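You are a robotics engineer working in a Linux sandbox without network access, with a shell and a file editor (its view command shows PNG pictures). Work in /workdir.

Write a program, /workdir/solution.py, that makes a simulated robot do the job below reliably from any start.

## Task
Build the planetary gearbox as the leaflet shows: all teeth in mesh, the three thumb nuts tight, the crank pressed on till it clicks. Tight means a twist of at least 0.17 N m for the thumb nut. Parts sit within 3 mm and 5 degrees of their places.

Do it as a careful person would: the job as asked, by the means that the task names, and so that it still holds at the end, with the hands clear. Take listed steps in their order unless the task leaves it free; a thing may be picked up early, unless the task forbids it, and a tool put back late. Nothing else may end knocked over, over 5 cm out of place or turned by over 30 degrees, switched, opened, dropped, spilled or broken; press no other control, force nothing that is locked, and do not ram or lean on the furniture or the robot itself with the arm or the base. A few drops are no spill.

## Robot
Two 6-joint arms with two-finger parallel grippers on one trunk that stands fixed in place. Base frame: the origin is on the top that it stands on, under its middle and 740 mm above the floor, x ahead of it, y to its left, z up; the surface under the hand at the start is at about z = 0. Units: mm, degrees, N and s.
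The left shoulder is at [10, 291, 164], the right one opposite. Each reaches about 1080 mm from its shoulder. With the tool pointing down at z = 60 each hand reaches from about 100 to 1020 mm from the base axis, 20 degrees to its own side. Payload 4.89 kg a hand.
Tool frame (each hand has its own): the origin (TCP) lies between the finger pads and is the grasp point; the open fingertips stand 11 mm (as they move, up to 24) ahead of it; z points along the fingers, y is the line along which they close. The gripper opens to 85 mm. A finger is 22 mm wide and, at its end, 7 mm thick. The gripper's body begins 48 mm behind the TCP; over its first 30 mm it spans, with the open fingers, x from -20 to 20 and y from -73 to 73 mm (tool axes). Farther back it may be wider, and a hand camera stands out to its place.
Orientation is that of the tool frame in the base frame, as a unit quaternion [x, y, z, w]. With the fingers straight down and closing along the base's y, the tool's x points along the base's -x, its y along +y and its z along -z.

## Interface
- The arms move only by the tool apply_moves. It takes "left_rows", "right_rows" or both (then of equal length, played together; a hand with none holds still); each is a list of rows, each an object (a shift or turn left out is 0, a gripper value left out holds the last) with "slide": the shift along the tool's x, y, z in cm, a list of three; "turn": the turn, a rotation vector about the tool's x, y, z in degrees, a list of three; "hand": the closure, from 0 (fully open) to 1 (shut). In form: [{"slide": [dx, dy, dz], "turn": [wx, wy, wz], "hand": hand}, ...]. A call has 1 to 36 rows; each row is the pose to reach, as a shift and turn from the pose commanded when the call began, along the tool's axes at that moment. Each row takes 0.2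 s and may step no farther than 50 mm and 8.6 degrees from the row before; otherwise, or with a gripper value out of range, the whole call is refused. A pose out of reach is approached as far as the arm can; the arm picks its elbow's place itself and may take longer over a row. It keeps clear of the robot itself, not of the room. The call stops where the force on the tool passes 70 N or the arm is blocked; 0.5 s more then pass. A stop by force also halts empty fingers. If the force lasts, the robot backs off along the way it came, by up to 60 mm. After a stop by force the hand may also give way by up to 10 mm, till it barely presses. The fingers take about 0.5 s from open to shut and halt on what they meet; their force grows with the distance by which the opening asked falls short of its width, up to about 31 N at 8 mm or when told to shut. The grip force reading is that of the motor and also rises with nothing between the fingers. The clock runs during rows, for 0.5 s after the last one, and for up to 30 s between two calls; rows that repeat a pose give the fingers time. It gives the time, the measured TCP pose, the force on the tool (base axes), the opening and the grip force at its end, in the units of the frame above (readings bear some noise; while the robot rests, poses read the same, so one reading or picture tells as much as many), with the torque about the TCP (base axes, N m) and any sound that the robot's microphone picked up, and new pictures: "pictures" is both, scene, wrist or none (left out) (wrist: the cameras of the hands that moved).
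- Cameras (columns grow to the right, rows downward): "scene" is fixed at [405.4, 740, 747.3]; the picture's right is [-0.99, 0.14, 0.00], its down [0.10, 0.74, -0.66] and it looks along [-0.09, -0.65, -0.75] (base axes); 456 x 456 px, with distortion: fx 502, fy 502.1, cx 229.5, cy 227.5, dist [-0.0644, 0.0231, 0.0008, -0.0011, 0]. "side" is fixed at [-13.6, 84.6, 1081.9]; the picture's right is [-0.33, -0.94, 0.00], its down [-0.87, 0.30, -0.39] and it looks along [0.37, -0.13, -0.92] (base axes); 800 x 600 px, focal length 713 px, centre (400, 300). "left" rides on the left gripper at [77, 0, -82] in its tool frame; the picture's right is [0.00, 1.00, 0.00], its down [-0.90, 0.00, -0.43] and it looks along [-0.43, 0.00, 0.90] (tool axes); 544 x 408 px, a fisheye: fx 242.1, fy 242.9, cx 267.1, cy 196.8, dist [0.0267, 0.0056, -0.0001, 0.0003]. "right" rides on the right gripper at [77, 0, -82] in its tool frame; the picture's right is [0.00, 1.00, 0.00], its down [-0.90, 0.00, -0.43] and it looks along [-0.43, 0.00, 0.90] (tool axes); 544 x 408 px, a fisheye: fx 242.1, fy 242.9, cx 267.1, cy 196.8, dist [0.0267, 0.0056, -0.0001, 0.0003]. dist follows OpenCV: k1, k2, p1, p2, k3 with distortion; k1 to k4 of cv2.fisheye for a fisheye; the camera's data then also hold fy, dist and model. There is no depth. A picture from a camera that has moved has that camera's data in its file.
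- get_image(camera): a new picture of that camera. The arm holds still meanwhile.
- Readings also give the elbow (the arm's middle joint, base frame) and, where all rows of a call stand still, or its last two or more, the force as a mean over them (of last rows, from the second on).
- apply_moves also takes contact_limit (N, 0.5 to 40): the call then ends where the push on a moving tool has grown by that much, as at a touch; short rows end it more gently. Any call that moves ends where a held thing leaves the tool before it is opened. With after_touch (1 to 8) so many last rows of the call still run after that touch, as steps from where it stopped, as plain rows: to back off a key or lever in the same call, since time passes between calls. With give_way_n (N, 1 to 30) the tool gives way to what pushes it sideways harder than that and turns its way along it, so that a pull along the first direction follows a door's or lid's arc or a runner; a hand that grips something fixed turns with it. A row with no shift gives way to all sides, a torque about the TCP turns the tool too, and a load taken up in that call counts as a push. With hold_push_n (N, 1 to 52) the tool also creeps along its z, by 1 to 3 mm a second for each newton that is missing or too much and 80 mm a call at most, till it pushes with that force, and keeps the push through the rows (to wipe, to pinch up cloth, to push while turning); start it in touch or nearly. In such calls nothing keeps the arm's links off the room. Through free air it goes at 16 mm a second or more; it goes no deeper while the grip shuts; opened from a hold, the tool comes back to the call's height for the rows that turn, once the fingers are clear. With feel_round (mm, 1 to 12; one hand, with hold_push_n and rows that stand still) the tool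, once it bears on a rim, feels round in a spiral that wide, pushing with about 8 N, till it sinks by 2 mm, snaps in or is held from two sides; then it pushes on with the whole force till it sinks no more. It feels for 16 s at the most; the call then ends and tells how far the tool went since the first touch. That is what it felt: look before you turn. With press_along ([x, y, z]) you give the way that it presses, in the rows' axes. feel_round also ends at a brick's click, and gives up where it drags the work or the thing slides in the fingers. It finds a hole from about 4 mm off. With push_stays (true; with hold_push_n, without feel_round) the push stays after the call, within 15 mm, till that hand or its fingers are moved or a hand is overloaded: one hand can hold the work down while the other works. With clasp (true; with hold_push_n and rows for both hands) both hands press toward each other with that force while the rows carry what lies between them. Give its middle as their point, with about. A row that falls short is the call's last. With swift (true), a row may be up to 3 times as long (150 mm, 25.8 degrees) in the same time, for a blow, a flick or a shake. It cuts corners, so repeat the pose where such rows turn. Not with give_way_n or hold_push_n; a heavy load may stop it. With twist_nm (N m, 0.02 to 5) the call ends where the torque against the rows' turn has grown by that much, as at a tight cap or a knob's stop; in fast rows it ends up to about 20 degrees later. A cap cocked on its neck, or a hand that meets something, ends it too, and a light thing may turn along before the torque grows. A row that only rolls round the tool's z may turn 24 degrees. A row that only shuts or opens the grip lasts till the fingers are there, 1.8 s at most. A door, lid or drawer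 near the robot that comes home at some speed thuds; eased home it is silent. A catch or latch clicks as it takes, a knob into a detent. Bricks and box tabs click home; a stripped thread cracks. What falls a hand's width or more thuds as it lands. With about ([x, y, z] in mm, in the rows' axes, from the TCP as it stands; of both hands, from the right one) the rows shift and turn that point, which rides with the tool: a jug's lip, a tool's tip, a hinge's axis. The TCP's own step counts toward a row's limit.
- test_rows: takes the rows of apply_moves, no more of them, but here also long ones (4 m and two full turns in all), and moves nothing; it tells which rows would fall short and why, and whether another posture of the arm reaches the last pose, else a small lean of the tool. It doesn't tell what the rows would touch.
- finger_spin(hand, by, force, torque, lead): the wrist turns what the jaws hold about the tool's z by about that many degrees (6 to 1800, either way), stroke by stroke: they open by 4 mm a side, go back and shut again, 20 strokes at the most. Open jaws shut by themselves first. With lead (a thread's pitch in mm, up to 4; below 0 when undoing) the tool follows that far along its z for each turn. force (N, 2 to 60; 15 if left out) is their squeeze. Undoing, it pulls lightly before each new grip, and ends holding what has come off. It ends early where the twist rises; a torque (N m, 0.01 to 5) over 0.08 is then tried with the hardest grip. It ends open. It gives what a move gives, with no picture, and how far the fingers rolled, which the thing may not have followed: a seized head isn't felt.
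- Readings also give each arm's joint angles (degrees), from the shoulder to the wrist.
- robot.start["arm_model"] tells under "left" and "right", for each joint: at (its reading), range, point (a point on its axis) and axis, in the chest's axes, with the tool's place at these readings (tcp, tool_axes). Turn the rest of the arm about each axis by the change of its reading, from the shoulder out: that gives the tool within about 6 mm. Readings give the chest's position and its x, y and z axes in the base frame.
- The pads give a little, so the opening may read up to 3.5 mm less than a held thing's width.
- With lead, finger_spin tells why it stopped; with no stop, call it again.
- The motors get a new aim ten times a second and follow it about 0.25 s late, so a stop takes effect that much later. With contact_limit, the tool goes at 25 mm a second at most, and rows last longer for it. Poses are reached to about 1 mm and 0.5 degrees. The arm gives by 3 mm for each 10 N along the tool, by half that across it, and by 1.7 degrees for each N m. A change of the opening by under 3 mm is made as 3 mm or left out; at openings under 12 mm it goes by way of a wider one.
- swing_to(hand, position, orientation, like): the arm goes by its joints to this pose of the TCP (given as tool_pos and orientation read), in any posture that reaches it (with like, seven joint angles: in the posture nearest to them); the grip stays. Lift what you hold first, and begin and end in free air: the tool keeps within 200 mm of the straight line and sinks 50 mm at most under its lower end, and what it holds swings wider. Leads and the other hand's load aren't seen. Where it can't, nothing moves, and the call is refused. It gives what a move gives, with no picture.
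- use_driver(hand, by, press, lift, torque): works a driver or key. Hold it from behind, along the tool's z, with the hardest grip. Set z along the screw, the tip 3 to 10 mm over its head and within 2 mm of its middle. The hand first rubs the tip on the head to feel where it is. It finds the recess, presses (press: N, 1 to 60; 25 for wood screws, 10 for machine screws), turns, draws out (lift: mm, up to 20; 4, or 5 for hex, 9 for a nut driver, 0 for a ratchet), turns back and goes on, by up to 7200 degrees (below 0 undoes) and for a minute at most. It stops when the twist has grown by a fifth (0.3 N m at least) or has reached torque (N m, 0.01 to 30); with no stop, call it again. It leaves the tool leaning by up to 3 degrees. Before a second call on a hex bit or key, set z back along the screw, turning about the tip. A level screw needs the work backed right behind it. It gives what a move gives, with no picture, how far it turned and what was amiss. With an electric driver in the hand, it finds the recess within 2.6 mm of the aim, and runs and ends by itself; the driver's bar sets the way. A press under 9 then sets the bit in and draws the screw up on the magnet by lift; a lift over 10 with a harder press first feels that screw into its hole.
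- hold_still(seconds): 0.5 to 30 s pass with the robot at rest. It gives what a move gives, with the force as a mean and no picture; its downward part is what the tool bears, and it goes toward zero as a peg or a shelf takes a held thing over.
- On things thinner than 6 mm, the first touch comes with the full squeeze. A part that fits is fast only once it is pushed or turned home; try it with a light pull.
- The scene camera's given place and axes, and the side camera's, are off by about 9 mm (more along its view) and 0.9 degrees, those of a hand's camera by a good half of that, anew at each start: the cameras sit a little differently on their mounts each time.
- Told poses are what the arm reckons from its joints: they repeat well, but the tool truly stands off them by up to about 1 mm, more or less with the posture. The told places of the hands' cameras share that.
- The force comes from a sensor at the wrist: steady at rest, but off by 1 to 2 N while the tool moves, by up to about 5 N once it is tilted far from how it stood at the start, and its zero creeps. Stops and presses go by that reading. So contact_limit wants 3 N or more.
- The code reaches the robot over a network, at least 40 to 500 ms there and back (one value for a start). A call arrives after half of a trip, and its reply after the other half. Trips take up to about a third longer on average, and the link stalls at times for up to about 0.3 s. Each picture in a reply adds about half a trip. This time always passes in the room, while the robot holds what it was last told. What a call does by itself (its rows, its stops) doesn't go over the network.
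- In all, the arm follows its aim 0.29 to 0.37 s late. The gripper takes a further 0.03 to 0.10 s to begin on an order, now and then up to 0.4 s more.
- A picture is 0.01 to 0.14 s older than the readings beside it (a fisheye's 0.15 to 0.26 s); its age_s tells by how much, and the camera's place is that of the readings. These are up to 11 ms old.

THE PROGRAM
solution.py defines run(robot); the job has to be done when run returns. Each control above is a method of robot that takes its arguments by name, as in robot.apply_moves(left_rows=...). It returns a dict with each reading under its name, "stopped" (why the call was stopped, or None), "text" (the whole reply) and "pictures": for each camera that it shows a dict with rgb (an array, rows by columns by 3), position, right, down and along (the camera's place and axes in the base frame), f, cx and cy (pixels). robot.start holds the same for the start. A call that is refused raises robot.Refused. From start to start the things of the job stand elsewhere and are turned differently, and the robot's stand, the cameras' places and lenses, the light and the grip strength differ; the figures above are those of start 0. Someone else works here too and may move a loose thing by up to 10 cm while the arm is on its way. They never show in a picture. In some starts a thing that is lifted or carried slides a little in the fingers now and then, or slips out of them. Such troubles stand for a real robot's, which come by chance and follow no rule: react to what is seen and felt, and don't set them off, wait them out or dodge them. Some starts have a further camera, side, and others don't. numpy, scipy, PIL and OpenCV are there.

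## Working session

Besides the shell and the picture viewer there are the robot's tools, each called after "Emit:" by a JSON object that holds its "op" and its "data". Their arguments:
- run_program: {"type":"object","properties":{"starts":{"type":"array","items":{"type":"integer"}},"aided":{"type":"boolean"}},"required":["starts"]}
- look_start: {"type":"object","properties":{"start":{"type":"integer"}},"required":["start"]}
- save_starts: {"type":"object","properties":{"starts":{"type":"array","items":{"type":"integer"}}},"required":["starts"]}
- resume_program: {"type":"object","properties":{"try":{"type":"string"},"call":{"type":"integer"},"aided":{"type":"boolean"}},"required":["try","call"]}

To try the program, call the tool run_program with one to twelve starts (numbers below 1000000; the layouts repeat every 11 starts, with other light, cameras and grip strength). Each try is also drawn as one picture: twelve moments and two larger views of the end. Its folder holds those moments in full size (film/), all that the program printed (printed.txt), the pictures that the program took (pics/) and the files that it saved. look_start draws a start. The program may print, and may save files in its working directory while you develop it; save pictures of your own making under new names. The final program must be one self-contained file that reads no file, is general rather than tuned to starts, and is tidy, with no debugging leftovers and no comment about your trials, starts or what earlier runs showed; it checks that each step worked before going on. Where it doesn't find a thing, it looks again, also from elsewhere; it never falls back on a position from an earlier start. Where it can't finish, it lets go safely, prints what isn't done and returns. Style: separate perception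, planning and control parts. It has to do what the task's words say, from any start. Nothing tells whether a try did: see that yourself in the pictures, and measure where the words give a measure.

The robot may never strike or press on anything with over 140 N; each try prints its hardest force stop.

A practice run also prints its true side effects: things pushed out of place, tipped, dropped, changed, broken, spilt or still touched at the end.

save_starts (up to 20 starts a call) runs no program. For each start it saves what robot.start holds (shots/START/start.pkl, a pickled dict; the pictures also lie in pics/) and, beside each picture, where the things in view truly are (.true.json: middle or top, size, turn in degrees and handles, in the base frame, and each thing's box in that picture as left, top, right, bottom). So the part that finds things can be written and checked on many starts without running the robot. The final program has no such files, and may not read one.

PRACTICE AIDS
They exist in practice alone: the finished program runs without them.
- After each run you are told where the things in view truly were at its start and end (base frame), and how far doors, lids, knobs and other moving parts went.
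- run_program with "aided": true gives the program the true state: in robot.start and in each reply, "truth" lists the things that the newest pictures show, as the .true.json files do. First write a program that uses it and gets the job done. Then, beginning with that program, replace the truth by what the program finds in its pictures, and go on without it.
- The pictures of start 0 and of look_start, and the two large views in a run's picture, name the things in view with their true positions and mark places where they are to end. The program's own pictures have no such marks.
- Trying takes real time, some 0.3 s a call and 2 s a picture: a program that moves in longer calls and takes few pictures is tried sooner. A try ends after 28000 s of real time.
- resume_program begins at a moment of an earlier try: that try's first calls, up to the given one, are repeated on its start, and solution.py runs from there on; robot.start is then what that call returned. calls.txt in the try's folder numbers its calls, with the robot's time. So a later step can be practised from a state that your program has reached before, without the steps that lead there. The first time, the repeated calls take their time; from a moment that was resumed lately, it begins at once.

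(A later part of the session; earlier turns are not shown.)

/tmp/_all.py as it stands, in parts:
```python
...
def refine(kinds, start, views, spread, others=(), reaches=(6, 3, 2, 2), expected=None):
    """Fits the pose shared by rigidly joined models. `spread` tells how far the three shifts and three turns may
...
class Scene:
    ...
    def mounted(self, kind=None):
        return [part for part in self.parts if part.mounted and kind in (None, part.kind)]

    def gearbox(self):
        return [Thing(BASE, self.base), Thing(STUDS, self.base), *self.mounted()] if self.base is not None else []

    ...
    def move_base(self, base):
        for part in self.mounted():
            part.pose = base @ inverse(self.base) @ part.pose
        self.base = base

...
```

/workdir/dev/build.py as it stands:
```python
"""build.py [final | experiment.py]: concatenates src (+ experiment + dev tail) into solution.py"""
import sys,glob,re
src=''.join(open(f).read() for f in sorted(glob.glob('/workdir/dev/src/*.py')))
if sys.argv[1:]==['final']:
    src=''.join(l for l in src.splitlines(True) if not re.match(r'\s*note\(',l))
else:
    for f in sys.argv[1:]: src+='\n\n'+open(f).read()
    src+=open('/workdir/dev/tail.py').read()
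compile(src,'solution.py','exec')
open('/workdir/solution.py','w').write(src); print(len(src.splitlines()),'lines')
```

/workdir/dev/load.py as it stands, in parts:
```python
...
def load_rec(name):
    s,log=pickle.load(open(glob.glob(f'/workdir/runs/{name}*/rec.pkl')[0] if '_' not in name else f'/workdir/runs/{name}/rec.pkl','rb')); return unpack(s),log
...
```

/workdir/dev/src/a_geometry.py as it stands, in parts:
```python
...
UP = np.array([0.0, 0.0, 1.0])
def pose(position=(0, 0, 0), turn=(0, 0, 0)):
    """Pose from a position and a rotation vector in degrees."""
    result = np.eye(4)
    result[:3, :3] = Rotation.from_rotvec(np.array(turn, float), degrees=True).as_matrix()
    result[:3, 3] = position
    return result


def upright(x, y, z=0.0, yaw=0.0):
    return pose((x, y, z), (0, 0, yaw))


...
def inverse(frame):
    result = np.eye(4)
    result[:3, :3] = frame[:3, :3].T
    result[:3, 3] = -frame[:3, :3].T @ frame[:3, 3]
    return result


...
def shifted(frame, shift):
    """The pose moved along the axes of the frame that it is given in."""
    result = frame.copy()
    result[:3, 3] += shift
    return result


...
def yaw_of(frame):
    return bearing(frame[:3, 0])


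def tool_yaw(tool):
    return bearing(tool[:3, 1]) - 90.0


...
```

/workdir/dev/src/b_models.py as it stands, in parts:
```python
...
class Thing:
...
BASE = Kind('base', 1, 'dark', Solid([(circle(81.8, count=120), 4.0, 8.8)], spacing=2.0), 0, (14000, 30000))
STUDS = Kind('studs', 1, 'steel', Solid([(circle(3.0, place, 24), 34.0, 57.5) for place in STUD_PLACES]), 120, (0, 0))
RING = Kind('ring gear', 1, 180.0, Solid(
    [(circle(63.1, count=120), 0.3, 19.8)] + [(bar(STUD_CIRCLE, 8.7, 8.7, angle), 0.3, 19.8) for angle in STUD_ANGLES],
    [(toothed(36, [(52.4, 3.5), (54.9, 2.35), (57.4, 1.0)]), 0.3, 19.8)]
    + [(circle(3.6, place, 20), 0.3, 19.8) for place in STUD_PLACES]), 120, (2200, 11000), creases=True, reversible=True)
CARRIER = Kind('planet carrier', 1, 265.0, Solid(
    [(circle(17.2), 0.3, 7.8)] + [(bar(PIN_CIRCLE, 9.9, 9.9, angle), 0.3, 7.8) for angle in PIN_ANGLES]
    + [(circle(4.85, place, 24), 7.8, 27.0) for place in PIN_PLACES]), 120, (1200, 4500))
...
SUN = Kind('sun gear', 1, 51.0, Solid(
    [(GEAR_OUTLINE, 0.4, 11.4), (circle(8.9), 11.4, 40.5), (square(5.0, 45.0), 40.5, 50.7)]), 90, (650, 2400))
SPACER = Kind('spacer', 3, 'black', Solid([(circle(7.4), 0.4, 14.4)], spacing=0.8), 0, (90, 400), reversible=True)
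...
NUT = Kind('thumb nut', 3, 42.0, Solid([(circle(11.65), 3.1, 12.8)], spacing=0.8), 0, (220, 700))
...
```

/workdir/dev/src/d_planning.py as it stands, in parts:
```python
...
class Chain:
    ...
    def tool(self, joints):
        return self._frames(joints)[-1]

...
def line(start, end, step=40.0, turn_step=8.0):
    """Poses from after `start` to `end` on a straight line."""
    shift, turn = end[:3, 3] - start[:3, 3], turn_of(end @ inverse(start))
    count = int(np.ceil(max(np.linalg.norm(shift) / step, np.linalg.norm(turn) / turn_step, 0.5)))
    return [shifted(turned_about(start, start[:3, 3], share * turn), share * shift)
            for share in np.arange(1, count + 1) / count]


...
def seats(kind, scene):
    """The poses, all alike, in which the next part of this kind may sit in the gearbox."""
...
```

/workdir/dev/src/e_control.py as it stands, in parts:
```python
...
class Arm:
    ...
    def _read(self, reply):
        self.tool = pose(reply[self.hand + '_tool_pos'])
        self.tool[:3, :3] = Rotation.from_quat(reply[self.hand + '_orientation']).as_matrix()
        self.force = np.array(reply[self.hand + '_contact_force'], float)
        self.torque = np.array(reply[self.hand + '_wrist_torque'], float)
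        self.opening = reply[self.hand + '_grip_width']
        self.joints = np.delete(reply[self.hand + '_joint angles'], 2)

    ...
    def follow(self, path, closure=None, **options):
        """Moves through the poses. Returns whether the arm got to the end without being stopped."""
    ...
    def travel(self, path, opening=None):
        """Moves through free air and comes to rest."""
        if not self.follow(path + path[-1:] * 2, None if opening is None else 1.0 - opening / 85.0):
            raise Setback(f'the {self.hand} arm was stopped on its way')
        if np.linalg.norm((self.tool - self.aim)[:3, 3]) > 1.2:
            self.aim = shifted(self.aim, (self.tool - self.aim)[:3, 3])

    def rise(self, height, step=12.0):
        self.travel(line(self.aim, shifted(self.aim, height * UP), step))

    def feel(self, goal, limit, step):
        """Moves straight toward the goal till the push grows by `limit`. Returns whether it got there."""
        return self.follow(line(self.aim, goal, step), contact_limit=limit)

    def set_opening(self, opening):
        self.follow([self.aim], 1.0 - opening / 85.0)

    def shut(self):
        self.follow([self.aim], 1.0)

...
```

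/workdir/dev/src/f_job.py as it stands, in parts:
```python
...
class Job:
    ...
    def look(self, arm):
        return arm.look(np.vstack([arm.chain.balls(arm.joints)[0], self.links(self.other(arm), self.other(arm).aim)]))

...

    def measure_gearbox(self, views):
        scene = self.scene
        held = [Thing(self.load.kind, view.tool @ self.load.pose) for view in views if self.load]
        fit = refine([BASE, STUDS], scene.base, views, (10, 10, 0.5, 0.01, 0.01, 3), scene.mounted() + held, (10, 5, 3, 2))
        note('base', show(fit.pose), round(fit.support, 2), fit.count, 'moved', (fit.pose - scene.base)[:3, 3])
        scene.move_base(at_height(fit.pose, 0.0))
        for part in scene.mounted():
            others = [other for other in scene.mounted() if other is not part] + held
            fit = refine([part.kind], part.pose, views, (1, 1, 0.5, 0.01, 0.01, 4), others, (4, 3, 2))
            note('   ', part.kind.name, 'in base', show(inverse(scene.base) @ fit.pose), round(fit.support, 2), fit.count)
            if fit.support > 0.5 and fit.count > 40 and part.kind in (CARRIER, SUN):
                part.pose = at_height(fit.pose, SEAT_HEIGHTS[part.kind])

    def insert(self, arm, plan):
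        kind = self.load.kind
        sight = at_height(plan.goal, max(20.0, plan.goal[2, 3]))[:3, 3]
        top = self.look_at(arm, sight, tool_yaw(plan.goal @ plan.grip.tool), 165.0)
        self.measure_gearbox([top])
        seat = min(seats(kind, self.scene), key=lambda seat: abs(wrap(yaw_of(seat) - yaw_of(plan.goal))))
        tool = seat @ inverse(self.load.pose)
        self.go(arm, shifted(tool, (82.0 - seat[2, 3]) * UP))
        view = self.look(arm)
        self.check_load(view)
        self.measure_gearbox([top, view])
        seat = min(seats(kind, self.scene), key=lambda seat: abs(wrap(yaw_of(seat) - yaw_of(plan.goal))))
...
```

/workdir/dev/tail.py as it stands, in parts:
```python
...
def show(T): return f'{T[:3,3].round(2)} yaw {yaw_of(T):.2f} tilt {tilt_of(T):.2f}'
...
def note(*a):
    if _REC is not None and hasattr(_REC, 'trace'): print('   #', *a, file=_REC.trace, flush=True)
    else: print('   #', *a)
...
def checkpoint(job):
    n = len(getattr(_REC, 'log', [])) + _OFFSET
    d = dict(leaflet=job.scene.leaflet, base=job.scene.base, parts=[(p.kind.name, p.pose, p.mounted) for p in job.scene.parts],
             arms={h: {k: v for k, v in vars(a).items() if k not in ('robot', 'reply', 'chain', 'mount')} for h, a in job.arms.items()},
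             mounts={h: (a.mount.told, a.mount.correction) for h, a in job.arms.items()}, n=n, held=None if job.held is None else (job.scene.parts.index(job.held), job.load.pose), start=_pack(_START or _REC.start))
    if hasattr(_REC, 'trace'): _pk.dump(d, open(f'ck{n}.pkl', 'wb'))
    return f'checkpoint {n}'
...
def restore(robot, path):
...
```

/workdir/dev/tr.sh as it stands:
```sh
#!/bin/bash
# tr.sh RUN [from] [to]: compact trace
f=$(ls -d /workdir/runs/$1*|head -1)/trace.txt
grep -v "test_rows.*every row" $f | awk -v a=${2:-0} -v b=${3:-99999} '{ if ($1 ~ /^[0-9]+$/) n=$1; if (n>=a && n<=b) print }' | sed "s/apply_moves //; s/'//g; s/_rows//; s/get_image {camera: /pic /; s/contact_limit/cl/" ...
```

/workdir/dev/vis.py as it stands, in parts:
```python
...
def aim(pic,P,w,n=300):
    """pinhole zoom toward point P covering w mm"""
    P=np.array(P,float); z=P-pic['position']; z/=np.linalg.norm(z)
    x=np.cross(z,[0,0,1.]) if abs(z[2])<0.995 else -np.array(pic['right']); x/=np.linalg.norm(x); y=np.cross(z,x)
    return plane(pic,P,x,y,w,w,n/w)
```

```bash
cd /workdir; W=330 dev/tr.sh 010 | grep -E "#|feel_round" | grep -v "# new\|# plan\|fit \[" | awk '/=====/{c=0} {print}' | cut -c1-330 | grep -v "in base" | head -170
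```

```text
   # calib left 0.9731543624161074 [-3.04  1.62  2.77] [-0.31 -0.02  0.26] [270.62 -39.94   0.32] yaw -9.09 tilt 0.01 0.8218604651162791
   # calib right 0.9709090909090909 [-5.07 -0.05 -4.93] [-0.04 -0.21 -0.19] [268.87 -40.72   0.44] yaw -9.27 tilt 0.01 0.8096745027124774
   # ===== ring gear checkpoint 66
   # gripped 12.0 12.0 part off [-0.24  0.17  0.5 ] [0.14 0.1  0.19]
   # in hand [-0.43  0.44 -0.07] [0.   0.   0.14] 0.83 740
   # in hand [-0.26  0.34 -0.01] [-0.02  0.4   0.12] 0.83 739
   # in hand [-0.54  0.51 -0.14] [-0.    0.    0.16] 0.83 734
   # in hand [-0.44  0.4  -0.1 ] [-0.14  0.27  0.13] 0.83 730
   # base [270.73 -40.16  -0.17] yaw -9.09 tilt 0.01 0.79 243 moved [ 1.87  0.56 -0.61]
   # in hand [-0.47  0.46 -0.11] [ 0.   -0.    0.37] 0.85 750
   # in hand [-0.38  0.37 -0.17] [0.02 0.14 0.37] 0.85 756
   # base [270.75 -40.07   0.13] yaw -9.17 tilt 0.02 0.82 427 moved [0.01 0.08 0.13]
   # hover error [-0.51  0.29 51.27] [-0.13 -0.06  0.01]
   # short by -0.22559475978042087 at 9.77440524021958 [-0.21  0.09 -0.23] [0.7 0.3 1. ]
   # ===== planet carrier checkpoint 90
   # gripped 10.0 10.0 part off [-0.18 -0.1   0.76] [ 0.13 -0.04  0.13]
   # in hand [-0.17  0.18 -0.05] [ 0.08  0.   -0.46] 0.94 221
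   # in hand [-0.07  0.14 -0.22] [-0.02  0.14 -0.52] 0.94 221
   # in hand [-0.19  0.27 -0.04] [ 0.06  0.   -0.34] 0.93 218
   # in hand [-0.19  0.28 -0.06] [-0.12 -0.22 -0.35] 0.93 219
   # gripped 20.0 20.0 part off [0.27 0.15 0.67] [-0.02 -0.12  0.24]
   # in hand [-0.3   0.04 -0.07] [ 0.    0.   -0.54] 0.92 205
   # in hand [-0.21  0.03 -0.24] [ 0.04  0.23 -0.51] 0.91 205
   # in hand [-0.35  0.05 -0.02] [ 0.   -0.   -0.53] 0.88 196
   # in hand [-0.31  0.06 -0.06] [-0.04  0.14 -0.55] 0.87 194
   # base [270.75 -39.64   0.25] yaw -9.12 tilt 0.02 0.89 183 moved [0.01 0.44 0.25]
   # in hand [-0.42  0.14 -0.06] [ 0.    0.   -0.46] 0.94 210
   # in hand [-0.39  0.19 -0.15] [-0.55 -0.02 -0.61] 0.9 200
   # base [270.82 -39.78  -0.  ] yaw -9.11 tilt 0.02 0.81 350 moved [ 0.07 -0.15 -0.  ]
   # hover error [-0.15  0.57 32.95] [-0.07 -0.01 -0.04]
   # short by -0.3451290970607346 at 9.654870902939265 [ 0.25  0.27 -0.35] [-0.4 -0.3  0.5]
   # ===== planet gear checkpoint 128
   # gripped 19.2 20.0 part off [-0.33 -0.39 -0.01] [ 0.12 -0.13  0.22]
   # in hand [-0.22  0.32  0.03] [ 0.    0.   -0.66] 0.78 72
   # in hand [-0.68  0.31  0.55] [ 0.01 -0.49 -0.56] 0.78 70
   # in hand [-0.28  0.31  0.04] [ 0.    0.   -0.81] 1.0 92
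   # in hand [-0.67  0.37  0.65] [-0.54  0.22 -0.86] 0.98 89
   # base [270.71 -39.86  -0.14] yaw -9.06 tilt 0.02 0.74 264 moved [-0.11 -0.08 -0.14]
   # in hand [-0.23  0.96 -0.03] [ 0.01  0.01 -2.16] 0.87 80
   # in hand [ 0.3   1.11 -0.62] [-0.6   0.71 -2.74] 0.93 87
   # base [270.85 -39.88  -0.19] yaw -9.12 tilt 0.02 0.76 505 moved [ 0.15 -0.02 -0.19]
   # hover error [-0.64  0.7  23.37] [ 0.24 -0.24  0.04]
   # short by -0.22507008245580806 at 17.774929917544192 [-0.14  0.2  -0.23] [ 0.3 -0.4  0.6]
   # ===== planet gear checkpoint 149
   # gripped 20.0 20.0 part off [-0.51 -0.21 -0.24] [-0.07  0.22  0.32]
   # in hand [-0.59 -0.28  0.02] [-0.   -0.   -0.18] 0.74 63
   # in hand [-0.9  -0.43  0.57] [0.65 0.46 0.28] 0.71 62
   # in hand [-0.8  -0.37  0.01] [0.   0.   0.05] 0.81 70
   # in hand [-1.04 -0.33  0.4 ] [-0.06  0.15 -0.02] 0.79 68
   # base [269.29 -40.04  -0.53] yaw -9.29 tilt 0.03 0.76 256 moved [-1.56 -0.16 -0.53]
   # in hand [-0.48  0.32 -0.02] [-0.01 -0.   -0.91] 0.8 68
   # in hand [-0.15  0.33 -0.92] [-0.17 -1.5  -1.11] 0.77 68
   # base [269.38 -40.29  -0.34] yaw -9.36 tilt 0.03 0.76 505 moved [ 0.09 -0.25 -0.34]
   # hover error [ 0.38 -0.3  22.  ] [ 0.08 -0.14  0.11]
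   # short by -0.09500999984706482 at 17.904990000152935 [-0.32 -0.5  -0.1 ] [0.1 0.  1. ]
   # ===== planet gear checkpoint 172
   # gripped 19.2 20.0 part off [0.53 0.78 0.61] [-0.18  0.26 -0.16]
   # in hand [-0.36  0.27  0.02] [-0.   -0.   -0.33] 0.83 83
   # in hand [-0.7   0.07  0.52] [1.4  0.2  0.19] 0.87 80
   # in hand [-0.42  0.1   0.03] [-0.   -0.   -0.71] 0.95 93
   # in hand [-0.8   0.26  0.56] [-0.88 -0.13 -1.12] 0.97 95
   # base [270.37 -40.05   0.09] yaw -9.15 tilt 0.03 0.79 207 moved [0.98 0.25 0.09]
   # in hand [-0.18  0.35  0.01] [-0.   -0.   -0.51] 0.85 86
   # in hand [-0.08  0.12 -0.01] [1.74 0.3  0.05] 0.82 79
   # base [270.61 -40.11  -0.36] yaw -9.19 tilt 0.03 0.74 432 moved [ 0.24 -0.07 -0.36]
   # hover error [-0.3  -0.23 22.66] [-0.05 -0.19 -0.24]
   # short by 0.05761185142018377 at 18.057611851420184 [0.4  0.27 0.06] [-0.2 -0.5  1. ]
   # ===== sun gear checkpoint 195
   # gripped 17.6 18.0 part off [0.24 0.41 0.71] [-0.05  0.15  0.08]
   # in hand [-0.12  0.19  0.1 ] [0.   0.   0.54] 0.8 92
   # in hand [-0.94  0.34  1.17] [-0.34 -0.17  0.34] 0.78 91
   # in hand [-0.13  0.03  0.06] [-0.   -0.   -0.31] 0.86 99
   # in hand [-0.86  0.1   1.29] [-0.09  0.39 -0.29] 0.89 101
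   # base [270.95 -39.76  -0.1 ] yaw -9.23 tilt 0.03 0.75 221 moved [ 0.34  0.35 -0.1 ]
   # in hand [ 0.05  0.45 -0.01] [-0.   -0.   -0.55] 0.76 91
   # in hand [ 0.77  0.4  -2.71] [-0.91 -2.93 -0.23] 0.88 104
   # base [270.87 -39.85  -0.46] yaw -9.29 tilt 0.03 0.76 514 moved [-0.08 -0.1  -0.46]
   # hover error [-0.38  0.06 24.7 ] [-0.41 -0.19  0.04]
   # short by -0.6019240093672806 at 17.39807599063272 [ 0.22 -0.04 -0.6 ] [-0.2 -0.1  1.4]
   # ===== spacer checkpoint 216
   # gripped 14.8 15.0 part off [ 0.66 -0.1  -0.32] [-0.01  0.3  -0.43]
   # in hand [-0.52 -0.13 -0.09] [ 0. -0. -0.] 0.96 23
   # in hand [-0.44 -0.32 -0.24] [ 0.85 -0.2   0.15] 1.0 23
   # in hand [-0.63 -0.13 -0.1 ] [-0. -0.  0.] 1.0 24
   # in hand [-0.87 -0.12  0.07] [ 0.12 -0.87  0.02] 1.0 23
   # gripped 14.8 15.0 part off [ 0.64 -0.19  0.34] [ 0.14  0.07 -0.19]
   # in hand [-0.81 -0.04 -0.  ] [ 0. -0. -0.] 1.0 24
   # in hand [-0.67 -0.06 -0.22] [ 0.03 -0.18 -0.  ] 1.0 24
   # in hand [-0.93 -0.03  0.01] [ 0. -0.  0.] 1.0 24
   # in hand [-1.1  -0.04  0.13] [ 0.07 -0.65 -0.  ] 1.0 24
   # base [268.56 -40.45   0.42] yaw -9.35 tilt 0.03 0.76 245 moved [-2.31 -0.59  0.42]
   # in hand [-0.95 -0.01  0.01] [ 0. -0.  0.] 1.0 24
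   # in hand [-1.13  0.    0.15] [ 0.04 -0.7  -0.  ] 1.0 24
   # base [268.94 -41.05  -0.15] yaw -8.85 tilt 0.03 0.68 463 moved [ 0.38 -0.6  -0.15]
   # hover error [ 0.25 -0.02 30.41] [ 0.2  -0.16  0.08]
   # short by -0.29457682114090034 at 29.7054231788591 [ 0.65  0.38 -0.29] [-0.2 -0.1  0.8]
   # ===== spacer checkpoint 256
   # gripped 14.4 15.0 part off [-0.44 -0.13 -0.72] [ 0.33  0.15 -0.35]
   # in hand [-0.63 -0.04 -0.06] [ 0. -0. -0.] 1.0 24
   # in hand [-0.53 -0.05 -0.24] [ 0.3  -0.25  0.03] 1.0 23
   # in hand [-0.77  0.05 -0.06] [-0. -0.  0.] 1.0 24
   # in hand [-0.95  0.04  0.04] [ 0.27 -0.77  0.02] 1.0 23
   # gripped 14.8 15.0 part off [ 0.44 -0.31  0.42] [ 0.34  0.2  -0.03]
   # in hand [-0.91  0.03 -0.01] [-0.  0. -0.] 1.0 24
   # in hand [-0.53  0.06 -0.46] [-0.49  0.19  0.  ] 1.0 24
   # in hand [-1.12  0.04  0.01] [-0. -0.  0.] 1.0 24
   # in hand [-1.22  0.08  0.08] [-0.31 -0.57 -0.  ] 1.0 24
   # base [269.34 -40.85  -0.3 ] yaw -9.25 tilt 0.03 0.89 250 moved [ 0.39  0.2  -0.3 ]
   # in hand [ 0.96 -2.73 -0.03] [-0.  0. -0.] 0.21 7
   # in hand [ 0.39 -2.78  0.47] [-0.14 -0.07 -0.  ] 0.22 7
   # base [269.11 -40.94   0.47] yaw -9.36 tilt 0.03 0.85 405 moved [-0.23 -0.09  0.47]
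   # hover error [ 1.07 -0.25 31.13] [ 0.35 -0.15 -0.31]
   # short by -0.5692717469824231 at 29.430728253017577 [ 1.37  0.45 -0.57] [ 0.3 -0.3  0.7]
   # ===== spacer checkpoint 294
   # gripped 14.4 15.0 part off [-0.19  0.42  0.08] [ 0.31  0.31 -0.22]
   # in hand [-0.68 -0.02 -0.01] [-0.  0. -0.] 1.0 24
   # in hand [-0.36 -0.04 -0.42] [-0.12  0.02  0.  ] 1.0 24
   # in hand [-0.9   0.01  0.01] [-0. -0.  0.] 1.0 24
   # in hand [-1.    0.03  0.06] [-0.08 -0.62 -0.  ] 1.0 24
   # base [268.94 -40.36  -0.26] yaw -9.60 tilt 0.03 0.88 205 moved [-0.17  0.58 -0.26]
   # in hand [-0.93 -0.04  0.02] [-0. -0. -0.] 1.0 24
   # in hand [-1.07  0.    0.12] [-0.34 -0.59 -0.  ] 1.0 24
   # base [269.18 -40.37  -0.  ] yaw -9.14 tilt 0.03 0.78 388 moved [ 0.23 -0.   -0.  ]
   # hover error [-0.16  0.02 30.77] [ 0.26 -0.28 -0.07]
   # short by -0.42568800483103075 at 29.57431199516897 [-0.06  0.12 -0.43] [-0.3 -0.3  1.1]
   # ===== bearing bridge checkpoint 315
   # gripped 30.8 31.0 part off [-0.15 -0.86  0.46] [-0.15  0.4  -0.28]
   # in hand [-0.86  0.01 -0.25] [0.  0.  0.7] 0.7 376
   # in hand [-0.69  0.14 -1.  ] [-0.72 -1.24  0.67] 0.73 397
   # in hand [-1.04  0.07 -0.25] [0.   0.   0.71] 0.65 347
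   # in hand [-0.79  0.32 -0.94] [-0.6  -1.58  0.76] 0.64 349
   # base [269.27 -40.98  -0.14] yaw -8.99 tilt 0.03 0.74 216 moved [ 0.1  -0.62 -0.14]
   # in hand [-0.9  -0.02 -0.28] [0.01 0.   0.58] 0.65 344
   # in hand [-0.44  0.01 -1.13] [-0.59  0.33  0.3 ] 0.69 369
   # base [269.28 -40.82   0.81] yaw -9.85 tilt 0.03 0.94 390 moved [0.01 0.17 0.81]
   # hover error [ 0.32 -0.48 16.35] [-0.04 -0.17 -0.44]
   # short by 12.252795908494164 at 57.252795908494164 [ 0.72 -0.28 12.25] [ 0.2 -0.1  1.1]
335 {right: 3, hold_push_n: 8.0, feel_round: 2.0} t=595.3 p=[269.6, -40.9, 74.2] F=[-0.3, -0.7, 1.2] M=[-0.03, 0.0, 0.02] w=30.4 g=29.9 STOP row 3 (right hand): it sank and bears again, or is held from two sides; the commanded pose is now the measured one the right tool went since the first touch: [-0.4, 0.4, -13.6]
   # after feel -1.34720409150583 [ 0.62  0.12 -1.35] [-0.36  0.81  1.96] [-0.3 -0.7  1.2]
   # short by -1.34720409150583 at 43.65279590849417 [ 0.72  0.22 -1.35] [-0.5 -0.6  1.1]
   # ===== thumb nut checkpoint 338
   # gripped 23.2 23.5 part off [ 0.51  0.54 -0.28] [-0.23  0.08 -0.03]
   # in hand [-0.44  0.27  0.  ] [-0.   -0.   -0.08] 0.98 55
   # in hand [-0.6   0.21  0.16] [ 0.69 -0.32 -0.05] 1.0 56
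   # in hand [-0.55  0.26  0.  ] [0.   0.   0.03] 0.8 45
   # in hand [-0.67  0.23  0.13] [ 0.27 -0.2   0.02] 0.8 45
   # base [270.51 -39.7    0.2 ] yaw -12.79 tilt 0.03 0.8 184 moved [1.23 1.12 0.2 ]
   # in hand [-0.4   0.09  0.01] [0.   0.   0.04] 0.98 55
   # in hand [-0.34  0.18  0.02] [-0.93  0.66  0.11] 0.96 54
   # base [270.51 -39.77  -0.18] yaw -11.35 tilt 0.03 0.78 365 moved [-0.01 -0.07 -0.18]
   # hover error [-0.36 -0.17 11.59] [-0.46 -0.26  0.26]
   # short by 7.689402854305058 at 57.68940285430506 [-0.56 -0.07  7.69] [ 0.5 -0.1  1.3]
   # checkpoint 359
   # Traceback (most recent call last):
```

```bash
cd /workdir; W=330 dev/tr.sh 010 | grep -E "# base|in base" | grep -E "# base|ring gear|bridge" | cut -c5-100 | paste - - | tail -24;  W=330 dev/tr.sh 010 | grep -E "in base" | grep -v "ring gear" | tail -18
```

```text
 base [270.73 -40.16  -0.17] yaw -9.09 tilt 0.01 0.79 243 moved [ 1.87  0.56 -0.61]	 base [270.75 -40.07   0.13] yaw -9.17 tilt 0.02 0.82 427 moved [0.01 0.08 0.13]
 base [270.75 -39.64   0.25] yaw -9.12 tilt 0.02 0.89 183 moved [0.01 0.44 0.25]	     ring gear in base [ 0.04 -0.01 10.07] yaw -0.54 tilt 0.02 0.89 785
 base [270.82 -39.78  -0.  ] yaw -9.11 tilt 0.02 0.81 350 moved [ 0.07 -0.15 -0.  ]	     ring gear in base [ 0.01  0.05 10.05] yaw -0.57 tilt 0.02 0.82 1075
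 base [270.71 -39.86  -0.14] yaw -9.06 tilt 0.02 0.74 264 moved [-0.11 -0.08 -0.14]	     ring gear in base [ 0.04 -0.04 10.09] yaw -0.57 tilt 0.02 0.83 1263
 base [270.85 -39.88  -0.19] yaw -9.12 tilt 0.02 0.76 505 moved [ 0.15 -0.02 -0.19]	     ring gear in base [ 0.   -0.07  9.96] yaw -0.51 tilt 0.02 0.82 2019
 base [269.29 -40.04  -0.53] yaw -9.29 tilt 0.03 0.76 256 moved [-1.56 -0.16 -0.53]	     ring gear in base [ 0.03  0.15 10.47] yaw -0.52 tilt 0.02 0.78 1222
 base [269.38 -40.29  -0.34] yaw -9.36 tilt 0.03 0.76 505 moved [ 0.09 -0.25 -0.34]	     ring gear in base [-0.06  0.21 10.42] yaw -0.49 tilt 0.02 0.75 1914
 base [270.37 -40.05   0.09] yaw -9.15 tilt 0.03 0.79 207 moved [0.98 0.25 0.09]	     ring gear in base [0.34 0.04 9.94] yaw -0.35 tilt 0.02 0.82 923
 base [270.61 -40.11  -0.36] yaw -9.19 tilt 0.03 0.74 432 moved [ 0.24 -0.07 -0.36]	     ring gear in base [ 0.34  0.12 10.07] yaw -0.30 tilt 0.02 0.79 1788
 base [270.95 -39.76  -0.1 ] yaw -9.23 tilt 0.03 0.75 221 moved [ 0.34  0.35 -0.1 ]	     ring gear in base [0.39 0.29 9.95] yaw -0.17 tilt 0.02 0.85 1194
 base [270.87 -39.85  -0.46] yaw -9.29 tilt 0.03 0.76 514 moved [-0.08 -0.1  -0.46]	     ring gear in base [0.42 0.3  9.83] yaw -0.11 tilt 0.02 0.81 2156
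 base [268.56 -40.45   0.42] yaw -9.35 tilt 0.03 0.76 245 moved [-2.31 -0.59  0.42]	     ring gear in base [ 0.61  0.34 10.57] yaw -0.12 tilt 0.02 0.82 1209
 base [268.94 -41.05  -0.15] yaw -8.85 tilt 0.03 0.68 463 moved [ 0.38 -0.6  -0.15]	     ring gear in base [ 0.32  0.63 10.6 ] yaw -0.60 tilt 0.02 0.78 2258
 base [269.34 -40.85  -0.3 ] yaw -9.25 tilt 0.03 0.89 250 moved [ 0.39  0.2  -0.3 ]	     ring gear in base [ 0.3   0.25 10.23] yaw -0.17 tilt 0.02 0.73 796
 base [269.11 -40.94   0.47] yaw -9.36 tilt 0.03 0.85 405 moved [-0.23 -0.09  0.47]	     ring gear in base [ 0.6   0.4  10.49] yaw -0.09 tilt 0.02 0.75 1309
 base [268.94 -40.36  -0.26] yaw -9.60 tilt 0.03 0.88 205 moved [-0.17  0.58 -0.26]	     ring gear in base [ 0.65  0.36 10.33] yaw 0.22 tilt 0.02 0.75 792
 base [269.18 -40.37  -0.  ] yaw -9.14 tilt 0.03 0.78 388 moved [ 0.23 -0.   -0.  ]	     ring gear in base [ 0.37  0.39 10.33] yaw -0.29 tilt 0.02 0.76 1793
 base [269.27 -40.98  -0.14] yaw -8.99 tilt 0.03 0.74 216 moved [ 0.1  -0.62 -0.14]	     ring gear in base [ 0.37  0.4  10.52] yaw -0.53 tilt 0.02 0.82 921
 base [269.28 -40.82   0.81] yaw -9.85 tilt 0.03 0.94 390 moved [0.01 0.17 0.81]	     ring gear in base [ 0.43  0.44 10.73] yaw 0.42 tilt 0.02 0.78 1336
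 base [270.51 -39.7    0.2 ] yaw -12.79 tilt 0.03 0.8 184 moved [1.23 1.12 0.2 ]	     ring gear in base [0.53 0.09 9.91] yaw 3.37 tilt 0.02 0.8 832
     bearing bridge in base [ 0.36  0.36 45.07] yaw 123.03 tilt 0.03 0.64 546	 base [270.51 -39.77  -0.18] yaw -11.35 tilt 0.03 0.78 365 moved [-0.01 -0.07 -0.18]
     ring gear in base [0.51 0.18 9.78] yaw 1.97 tilt 0.02 0.79 1611	     bearing bridge in base [ 0.37  0.39 44.91] yaw 121.62 tilt 0.03 0.65 1041
   #     bearing bridge in base [ 0.36  0.36 45.07] yaw 123.03 tilt 0.03 0.64 546
   #     planet carrier in base [ 0.42  0.21 10.  ] yaw 118.34 tilt 0.02 0.0 0
   #     sun gear in base [ 0.84 -0.14 18.17] yaw 41.18 tilt 0.03 0.53 26
   #     planet gear in base [-30.67  16.98  18.07] yaw 5.17 tilt 0.03 0.61 106
   #     planet gear in base [  1.82 -36.26  18.14] yaw 5.51 tilt 0.03 0.77 78
   #     planet gear in base [31.6  19.46 17.94] yaw 36.81 tilt 0.03 0.61 85
   #     spacer in base [ 60.17 -34.75  30.03] yaw 9.14 tilt 0.03 0.0 0
   #     spacer in base [-0.01 69.5  30.01] yaw 8.85 tilt 0.03 0.0 0
   #     spacer in base [-60.2  -34.75  29.96] yaw 9.36 tilt 0.03 0.0 0
   #     bearing bridge in base [ 0.37  0.39 44.91] yaw 121.62 tilt 0.03 0.65 1041
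   #     planet carrier in base [ 0.42  0.21 10.  ] yaw 118.34 tilt 0.02 0.0 0
   #     sun gear in base [ 0.91 -0.21 17.85] yaw 40.64 tilt 0.03 0.5 64
   #     planet gear in base [-30.28  17.76  17.86] yaw 3.84 tilt 0.03 0.64 224
   #     planet gear in base [  0.91 -36.23  18.09] yaw 3.94 tilt 0.03 0.8 145
   #     planet gear in base [32.01 18.7  18.06] yaw 35.45 tilt 0.03 0.7 155
   #     spacer in base [ 60.17 -34.75  30.03] yaw 9.14 tilt 0.03 0.0 0
   #     spacer in base [-2.57 69.25 29.76] yaw 8.86 tilt 0.03 0.52 15
   #     spacer in base [-59.57 -35.92  30.08] yaw 9.36 tilt 0.03 0.79 15
```

View /workdir/runs/010_start0/film.png

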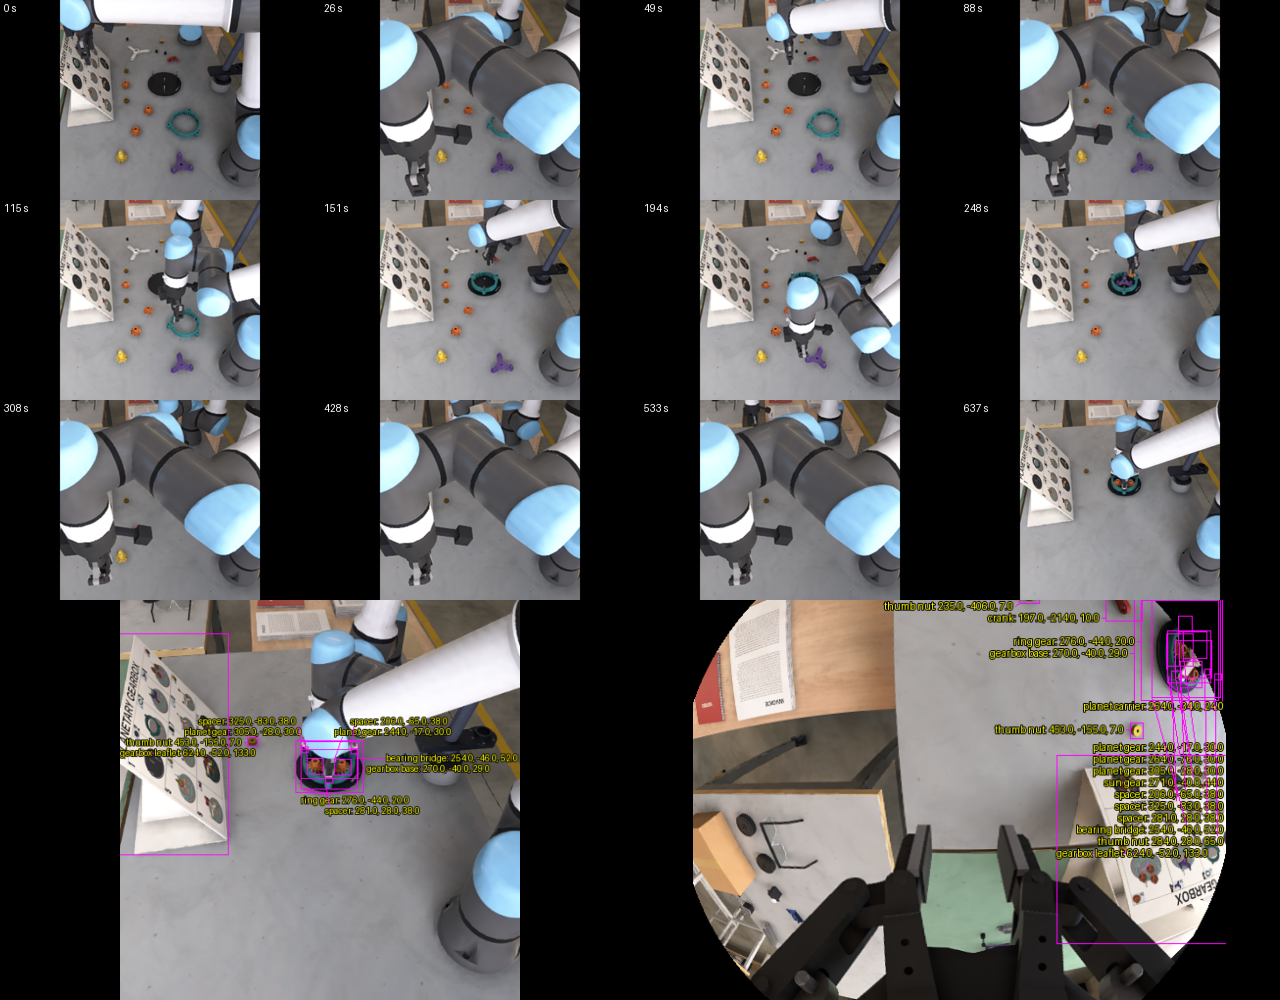

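```bash
cd /workdir; python - <<'EOF'
f='dev/src/f_job.py'
s=open(f).read()
a=s.index("    def measure_gearbox"); b=s.index("    def insert(self")
s=s[:a]+'''    def measure_gearbox(self, views):
        scene = self.scene
        held = [Thing(self.load.kind, view.tool @ self.load.pose) for view in views if self.load]

        def fitted(kinds, start, shift, turn, reaches):
            others = [part for part in scene.mounted() if part.kind not in kinds] + held
            fit = refine(kinds, start, views, (shift, shift, 0.5, 0.01, 0.01, turn), others, reaches)
            note('   ', kinds[0].name, show(fit.pose), round(fit.support, 2), fit.count, 'moved', (fit.pose - start)[:3, 3])
            fit.pose = upright(*fit.pose[:2, 3], start[2, 3], yaw_of(fit.pose))
            return fit

        rings = scene.mounted(RING)
        if rings:
            fit = fitted([RING], rings[0].pose, 10.0, 5.0, (10, 5, 3, 2))
            scene.move_base(fit.pose @ inverse(rings[0].pose) @ scene.base)
        if not scene.mounted(SPACER):
            fit = fitted([BASE, STUDS], scene.base, 10.0, 3.0, (4, 3, 2) if rings else (10, 5, 3, 2))
            scene.base = fit.pose
        for part in scene.mounted(CARRIER) + scene.mounted(SUN):
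            fit = fitted([part.kind], part.pose, 1.0, 4.0, (4, 3, 2))
            if fit.support > 0.5 and fit.count > 40:
                part.pose = fit.pose

'''+s[b:]
open(f,'w').write(s)
EOF
cat > dev/x/nut1.py <<'EOF'
def run(robot):
    job=restore(robot,'/workdir/runs/010_start0/ck359.pkl'); sc=job.scene
    arm=job.arms['left']
    ring=sc.mounted(RING)[0]; sc.move_base(upright(270.6,-39.8,0,-9.2)); ring.pose=shifted(sc.base,(.4,.3,10))@upright(0,0,0,-0.15)
    arm.rise(25)
    v=job.look(arm); job.measure_gearbox([v])
    seat=seats(NUT,sc)[0]; seat=upright(*seat[:3,3],yaw_of(arm.aim@job.load.pose)); tool=seat@inverse(job.load.pose)
    arm.travel(line(arm.aim,shifted(tool,12*UP),10))
    arm.feel(shifted(tool,-3*UP),5.0,0.5)
    note('at',arm.tool[2,3]-tool[2,3]+50,(arm.tool-tool)[:3,3], checkpoint(job))
    for i in range(4):
        r=robot.finger_spin(hand='left',by=360,lead=1.0,force=15); arm._read(r); arm.aim=arm.tool
        note('z',arm.tool[2,3]-tool[2,3]+50,'yaw',tool_yaw(arm.tool),(arm.tool-tool)[:3,3])
        v=job.look(arm)
        fit=refine([NUT],v.tool@job.load.pose,[v],(0.2,0.2,3,.01,.01,3),sc.gearbox()); note('nut',show(fit.pose),fit.support,fit.count)
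EOF
python dev/build.py dev/x/nut1.py
```

```text
1572 lines
```

Emit:
{"op": "resume_program", "data": {"try": "010_start0", "call": 359}}

```text
start 0: the program ran to its end; ended at 747 s after 12 calls; force stops 0; side effects: none; picture: runs/011_start0/film.png
truly, at the start (base frame, mm): gearbox base middle [270.0, -40.0, 29.0], turned -129.0 degrees; ring gear middle [228.0, 211.0, 10.0], turned -87.0 degrees; planet carrier middle [278.0, 391.0, 14.0], turned 121.0 degrees; planet gear middle [364.0, 120.0, 12.0], turned 125.0 degrees; planet gear middle [458.0, -52.0, 12.0], turned 120.0 degrees; planet gear middle [425.0, 222.0, 12.0], turned -76.0 degrees; sun gear middle [483.0, 331.0, 26.0], turned 122.0 degrees; spacer middle [277.0, -308.0, 8.0], turned -152.0 degrees; spacer middle [439.0, -453.0, 8.0], turned -97.0 degrees; spacer middle [230.0, -285.0, 8.0], turned -114.0 degrees; bearing bridge middle [374.0, -323.0, 7.0], turned 96.0 degrees; thumb nut middle [457.0, 53.0, 7.0], turned 112.0 degrees; thumb nut middle [235.0, -406.0, 7.0], turned 118.0 degrees; thumb nut middle [453.0, -155.0, 7.0], turned -26.0 degrees; crank middle [197.0, -214.0, 10.0], turned -153.0 degrees; gearbox leaflet middle [624.0, -52.0, 133.0], turned -86.0 degrees
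truly, at the end (base frame, mm): gearbox base middle [271.0, -38.0, 29.0], turned -129.0 degrees; ring gear middle [276.0, -42.0, 20.0], turned -129.0 degrees; planet carrier middle [264.0, -32.0, 24.0], turned -131.0 degrees; planet gear middle [244.0, -15.0, 30.0], turned 112.0 degrees; planet gear middle [264.0, -74.0, 30.0], turned 113.0 degrees; planet gear middle [306.0, -26.0, 30.0], turned -66.0 degrees; sun gear middle [271.0, -38.0, 44.0], turned 120.0 degrees; spacer middle [207.0, -63.0, 38.0], turned -155.0 degrees; spacer middle [325.0, -81.0, 38.0], turned -93.0 degrees; spacer middle [282.0, 30.0, 38.0], turned -116.0 degrees; bearing bridge middle [255.0, -44.0, 52.0], turned 110.0 degrees; thumb nut middle [281.0, 30.0, 58.0], turned 108.0 degrees; thumb nut middle [235.0, -406.0, 7.0], turned 118.0 degrees; thumb nut middle [453.0, -155.0, 7.0], turned -26.0 degrees; crank middle [197.0, -214.0, 10.0], turned -153.0 degrees; gearbox leaflet middle [624.0, -52.0, 133.0], turned -86.0 degrees
calls 12 real 138 cpu 2
```

```bash
cd /workdir; W=520 dev/tr.sh 011
```

```text
1 {left: 5} t=638.6 p=[284.3, 28.7, 109.6] F=[-0.1, -0.1, -0.3] M=[0.01, -0.02, 0.02] w=23.2 g=30.4  
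2 pic left}  
   #     ring gear [271.14 -39.69   9.87] yaw -9.36 tilt 0.00 0.76 740 moved [ 0.14 -0.19 -0.13]
   #     planet carrier [271.19 -39.85  10.  ] yaw 109.13 tilt 0.02 0.0 0 moved [0. 0. 0.]
   #     sun gear [271.1  -39.76  17.74] yaw 29.89 tilt 0.03 0.58 45 moved [-0.23 -0.14 -0.26]
3 {left: 5} t=641.0 p=[281.4, 28.8, 88.8] F=[-0.3, -0.4, 0.4] M=[0.06, -0.06, 0.04] w=23.2 g=30.9  
4 {left: 30, cl: 5.0} t=644.5 p=[281.3, 29.2, 82.4] F=[-0.4, -0.4, 1.3] M=[0.14, 0.02, 0.07] w=22.8 g=30.7 STOP row 15 (left hand): TOUCH 
   # at 55.589402854305064 [-1.03  0.59  5.59] checkpoint 363
5 finger_spin {hand: left, by: 360, lead: 1.0, force: 15} t=663.7 p=[280.7, 29.0, 81.2] F=[-0.2, -0.5, 0.5] M=[0.07, -0.03, 0.03] w=35.2 g=0.0  fingers rolled: 360.0 | strokes: 3
   # z 54.38940285430506 yaw -179.8860954569572 [-1.63  0.39  4.39]
6 pic left}  
   # nut [281.41  28.88  56.35] yaw -179.38 tilt 0.62 0.9426229508196722 115
7 finger_spin {hand: left, by: 360, lead: 1.0, force: 15} t=691.9 p=[280.8, 29.8, 80.1] F=[0.0, -0.9, 0.2] M=[0.13, -0.03, 0.01] w=35.2 g=0.1  fingers rolled: 360.0 | strokes: 3
   # z 53.28940285430505 yaw -179.8857513388331 [-1.53  1.19  3.29]
8 pic left}  
   # nut [281.91  29.89  55.1 ] yaw -179.52 tilt 0.56 0.9098360655737705 111
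9 finger_spin {hand: left, by: 360, lead: 1.0, force: 15} t=719.4 p=[281.9, 30.1, 79.6] F=[0.1, -0.6, 0.4] M=[0.07, 0.0, 0.03] w=35.2 g=0.0  fingers rolled: 360.0 | strokes: 3
   # z 52.78940285430505 yaw -180.00011459155903 [-0.43  1.49  2.79]
10 pic left}  
   # nut [282.76  30.2   55.12] yaw -179.80 tilt 0.39 0.8852459016393442 108
11 finger_spin {hand: left, by: 360, lead: 1.0, force: 15} t=746.5 p=[281.8, 30.3, 79.5] F=[-0.3, -0.5, 0.6] M=[0.08, -0.04, 0.03] w=35.2 g=0.1  fingers rolled: 360.0 | strokes: 3
   # z 52.68940285430506 yaw -180.22918258329452 [-0.53  1.69  2.69]
12 pic left}  
   # nut [282.6   30.62  53.67] yaw -179.88 tilt 0.27 0.8852459016393442 108
```

```bash
cd /workdir; cat > dev/x/nut2.py <<'EOF'
def run(robot):
    job=restore(robot,'/workdir/runs/011_start0/ck363.pkl'); sc=job.scene
    arm=job.arms['left']; arm._read(robot.start); arm.aim=arm.tool
    for i in range(2):
        r=robot.finger_spin(hand='left',by=900,lead=1.0,force=15,torque=0.25); arm._read(r); arm.aim=arm.tool
        note(r['text'][-500:].replace('\n',' | '))
        v=job.look(arm)
        fit=refine([NUT],v.tool@job.load.pose,[v],(0.2,0.2,3,.01,.01,3),sc.gearbox()); note('nut',show(fit.pose),fit.support,fit.count)
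        job.measure_gearbox([v])
EOF
python dev/build.py dev/x/nut2.py; tail -5 runs/011_start0/calls.txt
```

```text
1566 lines
367 692.0 s get_image
368 719.4 s finger_spin
369 719.5 s get_image
370 746.5 s finger_spin
371 746.6 s get_image
```

Emit:
{"op": "resume_program", "data": {"try": "011_start0", "call": 371}}

```text
start 0: the program ran to its end; ended at 824 s after 4 calls; force stops 0; side effects: none; picture: runs/012_start0/film.png
truly, at the start (base frame, mm): gearbox base middle [270.0, -40.0, 29.0], turned -129.0 degrees; ring gear middle [228.0, 211.0, 10.0], turned -87.0 degrees; planet carrier middle [278.0, 391.0, 14.0], turned 121.0 degrees; planet gear middle [364.0, 120.0, 12.0], turned 125.0 degrees; planet gear middle [458.0, -52.0, 12.0], turned 120.0 degrees; planet gear middle [425.0, 222.0, 12.0], turned -76.0 degrees; sun gear middle [483.0, 331.0, 26.0], turned 122.0 degrees; spacer middle [277.0, -308.0, 8.0], turned -152.0 degrees; spacer middle [439.0, -453.0, 8.0], turned -97.0 degrees; spacer middle [230.0, -285.0, 8.0], turned -114.0 degrees; bearing bridge middle [374.0, -323.0, 7.0], turned 96.0 degrees; thumb nut middle [457.0, 53.0, 7.0], turned 112.0 degrees; thumb nut middle [235.0, -406.0, 7.0], turned 118.0 degrees; thumb nut middle [453.0, -155.0, 7.0], turned -26.0 degrees; crank middle [197.0, -214.0, 10.0], turned -153.0 degrees; gearbox leaflet middle [624.0, -52.0, 133.0], turned -86.0 degrees
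truly, at the end (base frame, mm): gearbox base middle [269.0, -37.0, 29.0], turned -131.0 degrees; ring gear middle [275.0, -41.0, 20.0], turned -132.0 degrees; planet carrier middle [263.0, -31.0, 24.0], turned -133.0 degrees; planet gear middle [244.0, -13.0, 30.0], turned 110.0 degrees; planet gear middle [262.0, -72.0, 30.0], turned 111.0 degrees; planet gear middle [304.0, -26.0, 30.0], turned -69.0 degrees; sun gear middle [269.0, -37.0, 44.0], turned 118.0 degrees; spacer middle [204.0, -59.0, 38.0], turned -157.0 degrees; spacer middle [321.0, -82.0, 38.0], turned -96.0 degrees; spacer middle [283.0, 31.0, 37.0], turned -119.0 degrees; bearing bridge middle [253.0, -42.0, 52.0], turned 108.0 degrees; thumb nut middle [283.0, 31.0, 56.0], turned 75.0 degrees; thumb nut middle [235.0, -406.0, 7.0], turned 118.0 degrees; thumb nut middle [453.0, -155.0, 7.0], turned -26.0 degrees; crank middle [197.0, -214.0, 10.0], turned -153.0 degrees; gearbox leaflet middle [624.0, -52.0, 133.0], turned -86.0 degrees
calls 4 real 103 cpu 3
```

```bash
cd /workdir; W=720 dev/tr.sh 012
```

```text
1 finger_spin {hand: left, by: 900, lead: 1.0, force: 15, torque: 0.25} t=811.1 p=[281.6, 31.2, 76.1] F=[0.1, -0.9, 0.3] M=[0.13, 0.0, 0.01] w=35.2 g=0.0 STOP the twist at the wrist rose to the torque asked for fingers rolled: 731.0 | strokes: 7 | stopped: the twist at the wrist rose to the torque asked for
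   # ] | right_orientation: [0.001, 1.0, 0.0, 0.002] | right_contact_force: [0.2, 0.3, 0.4] | right_mean force: [0.35, 0.4, 0.19] | right_wrist_torque: [-0.05, 0.01, 0.0] | right_grip_width: 37.6 | right_gripper_force: 0.0 | right_joint angles: [-31.6, -11.0, 0.0, 102.7, 91.8, 89.9, -31.5] | right_elbow: [-6.1, -371.0, 580.9] | chest position: [-0.2, -0.0, 164.0] | chest axes: [[1.0, 0.0, 0.0], [0.0, 1.0, 0.0], [0.0, 0.0, 1.0]] | fingers rolled: 731.0 | strokes: 7 | stopped: the twist at the wrist rose to the torque asked for
2 pic left}  
   # nut [281.92  31.66  51.44] yaw -28.08 tilt 0.38 0.9180327868852459 112
   #     ring gear [271.44 -36.97   9.88] yaw -10.07 tilt 0.00 0.73 495 moved [ 0.3   2.72 -0.12]
   #     planet carrier [271.73 -36.91   9.99] yaw 108.36 tilt 0.02 0.27 4 moved [ 0.24  0.23 -0.01]
   #     sun gear [271.45 -37.47  18.19] yaw 28.19 tilt 0.00 0.67 24 moved [ 0.05 -0.42  0.19]
3 finger_spin {hand: left, by: 900, lead: 1.0, force: 15, torque: 0.25} t=823.6 p=[282.0, 31.3, 76.1] F=[-0.3, -0.9, 0.4] M=[0.11, -0.05, 0.04] w=35.2 g=0.1 STOP the twist at the wrist rose to the torque asked for fingers rolled: 1.0 | strokes: 2 | stopped: the twist at the wrist rose to the torque asked for
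   #  | right_orientation: [0.001, 1.0, 0.0, 0.002] | right_contact_force: [0.0, 0.0, 0.2] | right_mean force: [0.34, 0.42, 0.22] | right_wrist_torque: [-0.02, -0.01, 0.01] | right_grip_width: 37.6 | right_gripper_force: 0.1 | right_joint angles: [-31.6, -11.0, 0.0, 102.7, 91.8, 89.9, -31.5] | right_elbow: [-6.1, -371.0, 580.9] | chest position: [-0.2, -0.0, 164.0] | chest axes: [[1.0, 0.0, 0.0], [0.0, 1.0, 0.0], [0.0, 0.0, 1.0]] | fingers rolled: 1.0 | strokes: 2 | stopped: the twist at the wrist rose to the torque asked for
4 pic left}  
   # nut [281.99  31.79  52.12] yaw -32.22 tilt 0.45 0.8852459016393442 108
   #     ring gear [269.81 -36.81   9.99] yaw -11.78 tilt 0.00 0.71 503 moved [-1.63  0.17 -0.01]
   #     planet carrier [270.22 -37.03  10.05] yaw 106.69 tilt 0.02 0.5 6 moved [ 0.36 -0.06  0.05]
   #     sun gear [269.7  -37.    18.11] yaw 26.75 tilt 0.00 0.82 33 moved [-0.08 -0.12  0.11]
```

```bash
cd /workdir; cat > dev/x/nut3.py <<'EOF'
def run(robot):
    job=restore(robot,'/workdir/runs/011_start0/ck363.pkl'); sc=job.scene
    arm=job.arms['left']; arm._read(robot.start); arm.aim=arm.tool
    def spin(a,step): return [arm.aim@pose(turn=(0,0,x)) for x in np.arange(step,a+.01,step)]
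    def Mz(n=4): return np.round([robot.hold_still(seconds=0.5)['left_wrist_torque'][2] for i in range(n)],3)
    def ring():
        v=job.look(arm); f=refine([RING],sc.mounted(RING)[0].pose,[v],(10,10,.5,.01,.01,5),[],(10,5,3,2)); sc.mounted(RING)[0].pose=f.pose; note('ring',show(f.pose),f.support)
    note('free',Mz(6))
    arm.follow([shifted(arm.aim,(0,0,-1.0))]*2)
    arm.shut(); ring()
    for i in range(9):
        ok=arm.follow(spin(240,20),twist_nm=0.08,hold_push_n=4.0); arm.aim=arm.tool
        note('stroke',ok,tool_yaw(arm.tool),Mz(3)); ring()
        if not ok: break
        arm.set_opening(33); arm.follow(spin(-240,-24) if 0 else [arm.aim@pose(turn=(0,0,-x)) for x in np.arange(24,241,24)]); arm.shut()
    for i in range(8):
        arm.follow(spin(2,1)); note('step',tool_yaw(arm.tool),Mz(3))
    ring()
EOF
python dev/build.py dev/x/nut3.py; python - <<'EOF'
import sys; sys.path.insert(0,'/workdir/dev')
from load import *
s,log=load_rec('011'); print(log[-2][2]['left_joint angles'], s['arm_model']['left']['range'] if 'arm_model' in s else s.keys())
EOF
```

```text
1575 lines
[43.0, 5.3, 0.0, 127.4, 132.8, 90.0, -137.2] [[-170.0, 170.0], [-95.0, 112.0], [0.0, 0.0], [2.0, 164.0], [-66.0, 273.0], [-170.0, 170.0], [-175.0, 175.0]]
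```

```bash
cd /workdir; python - <<'EOF'
s=open('dev/x/nut3.py').read()
s=s.replace("    arm.shut(); ring()\n","    arm.follow([arm.aim@pose(turn=(0,0,-x)) for x in np.arange(24,241,24)])\n    arm.shut(); ring()\n",1)
open('dev/x/nut3.py','w').write(s)
EOF
python dev/build.py dev/x/nut3.py
```

```text
1576 lines
```

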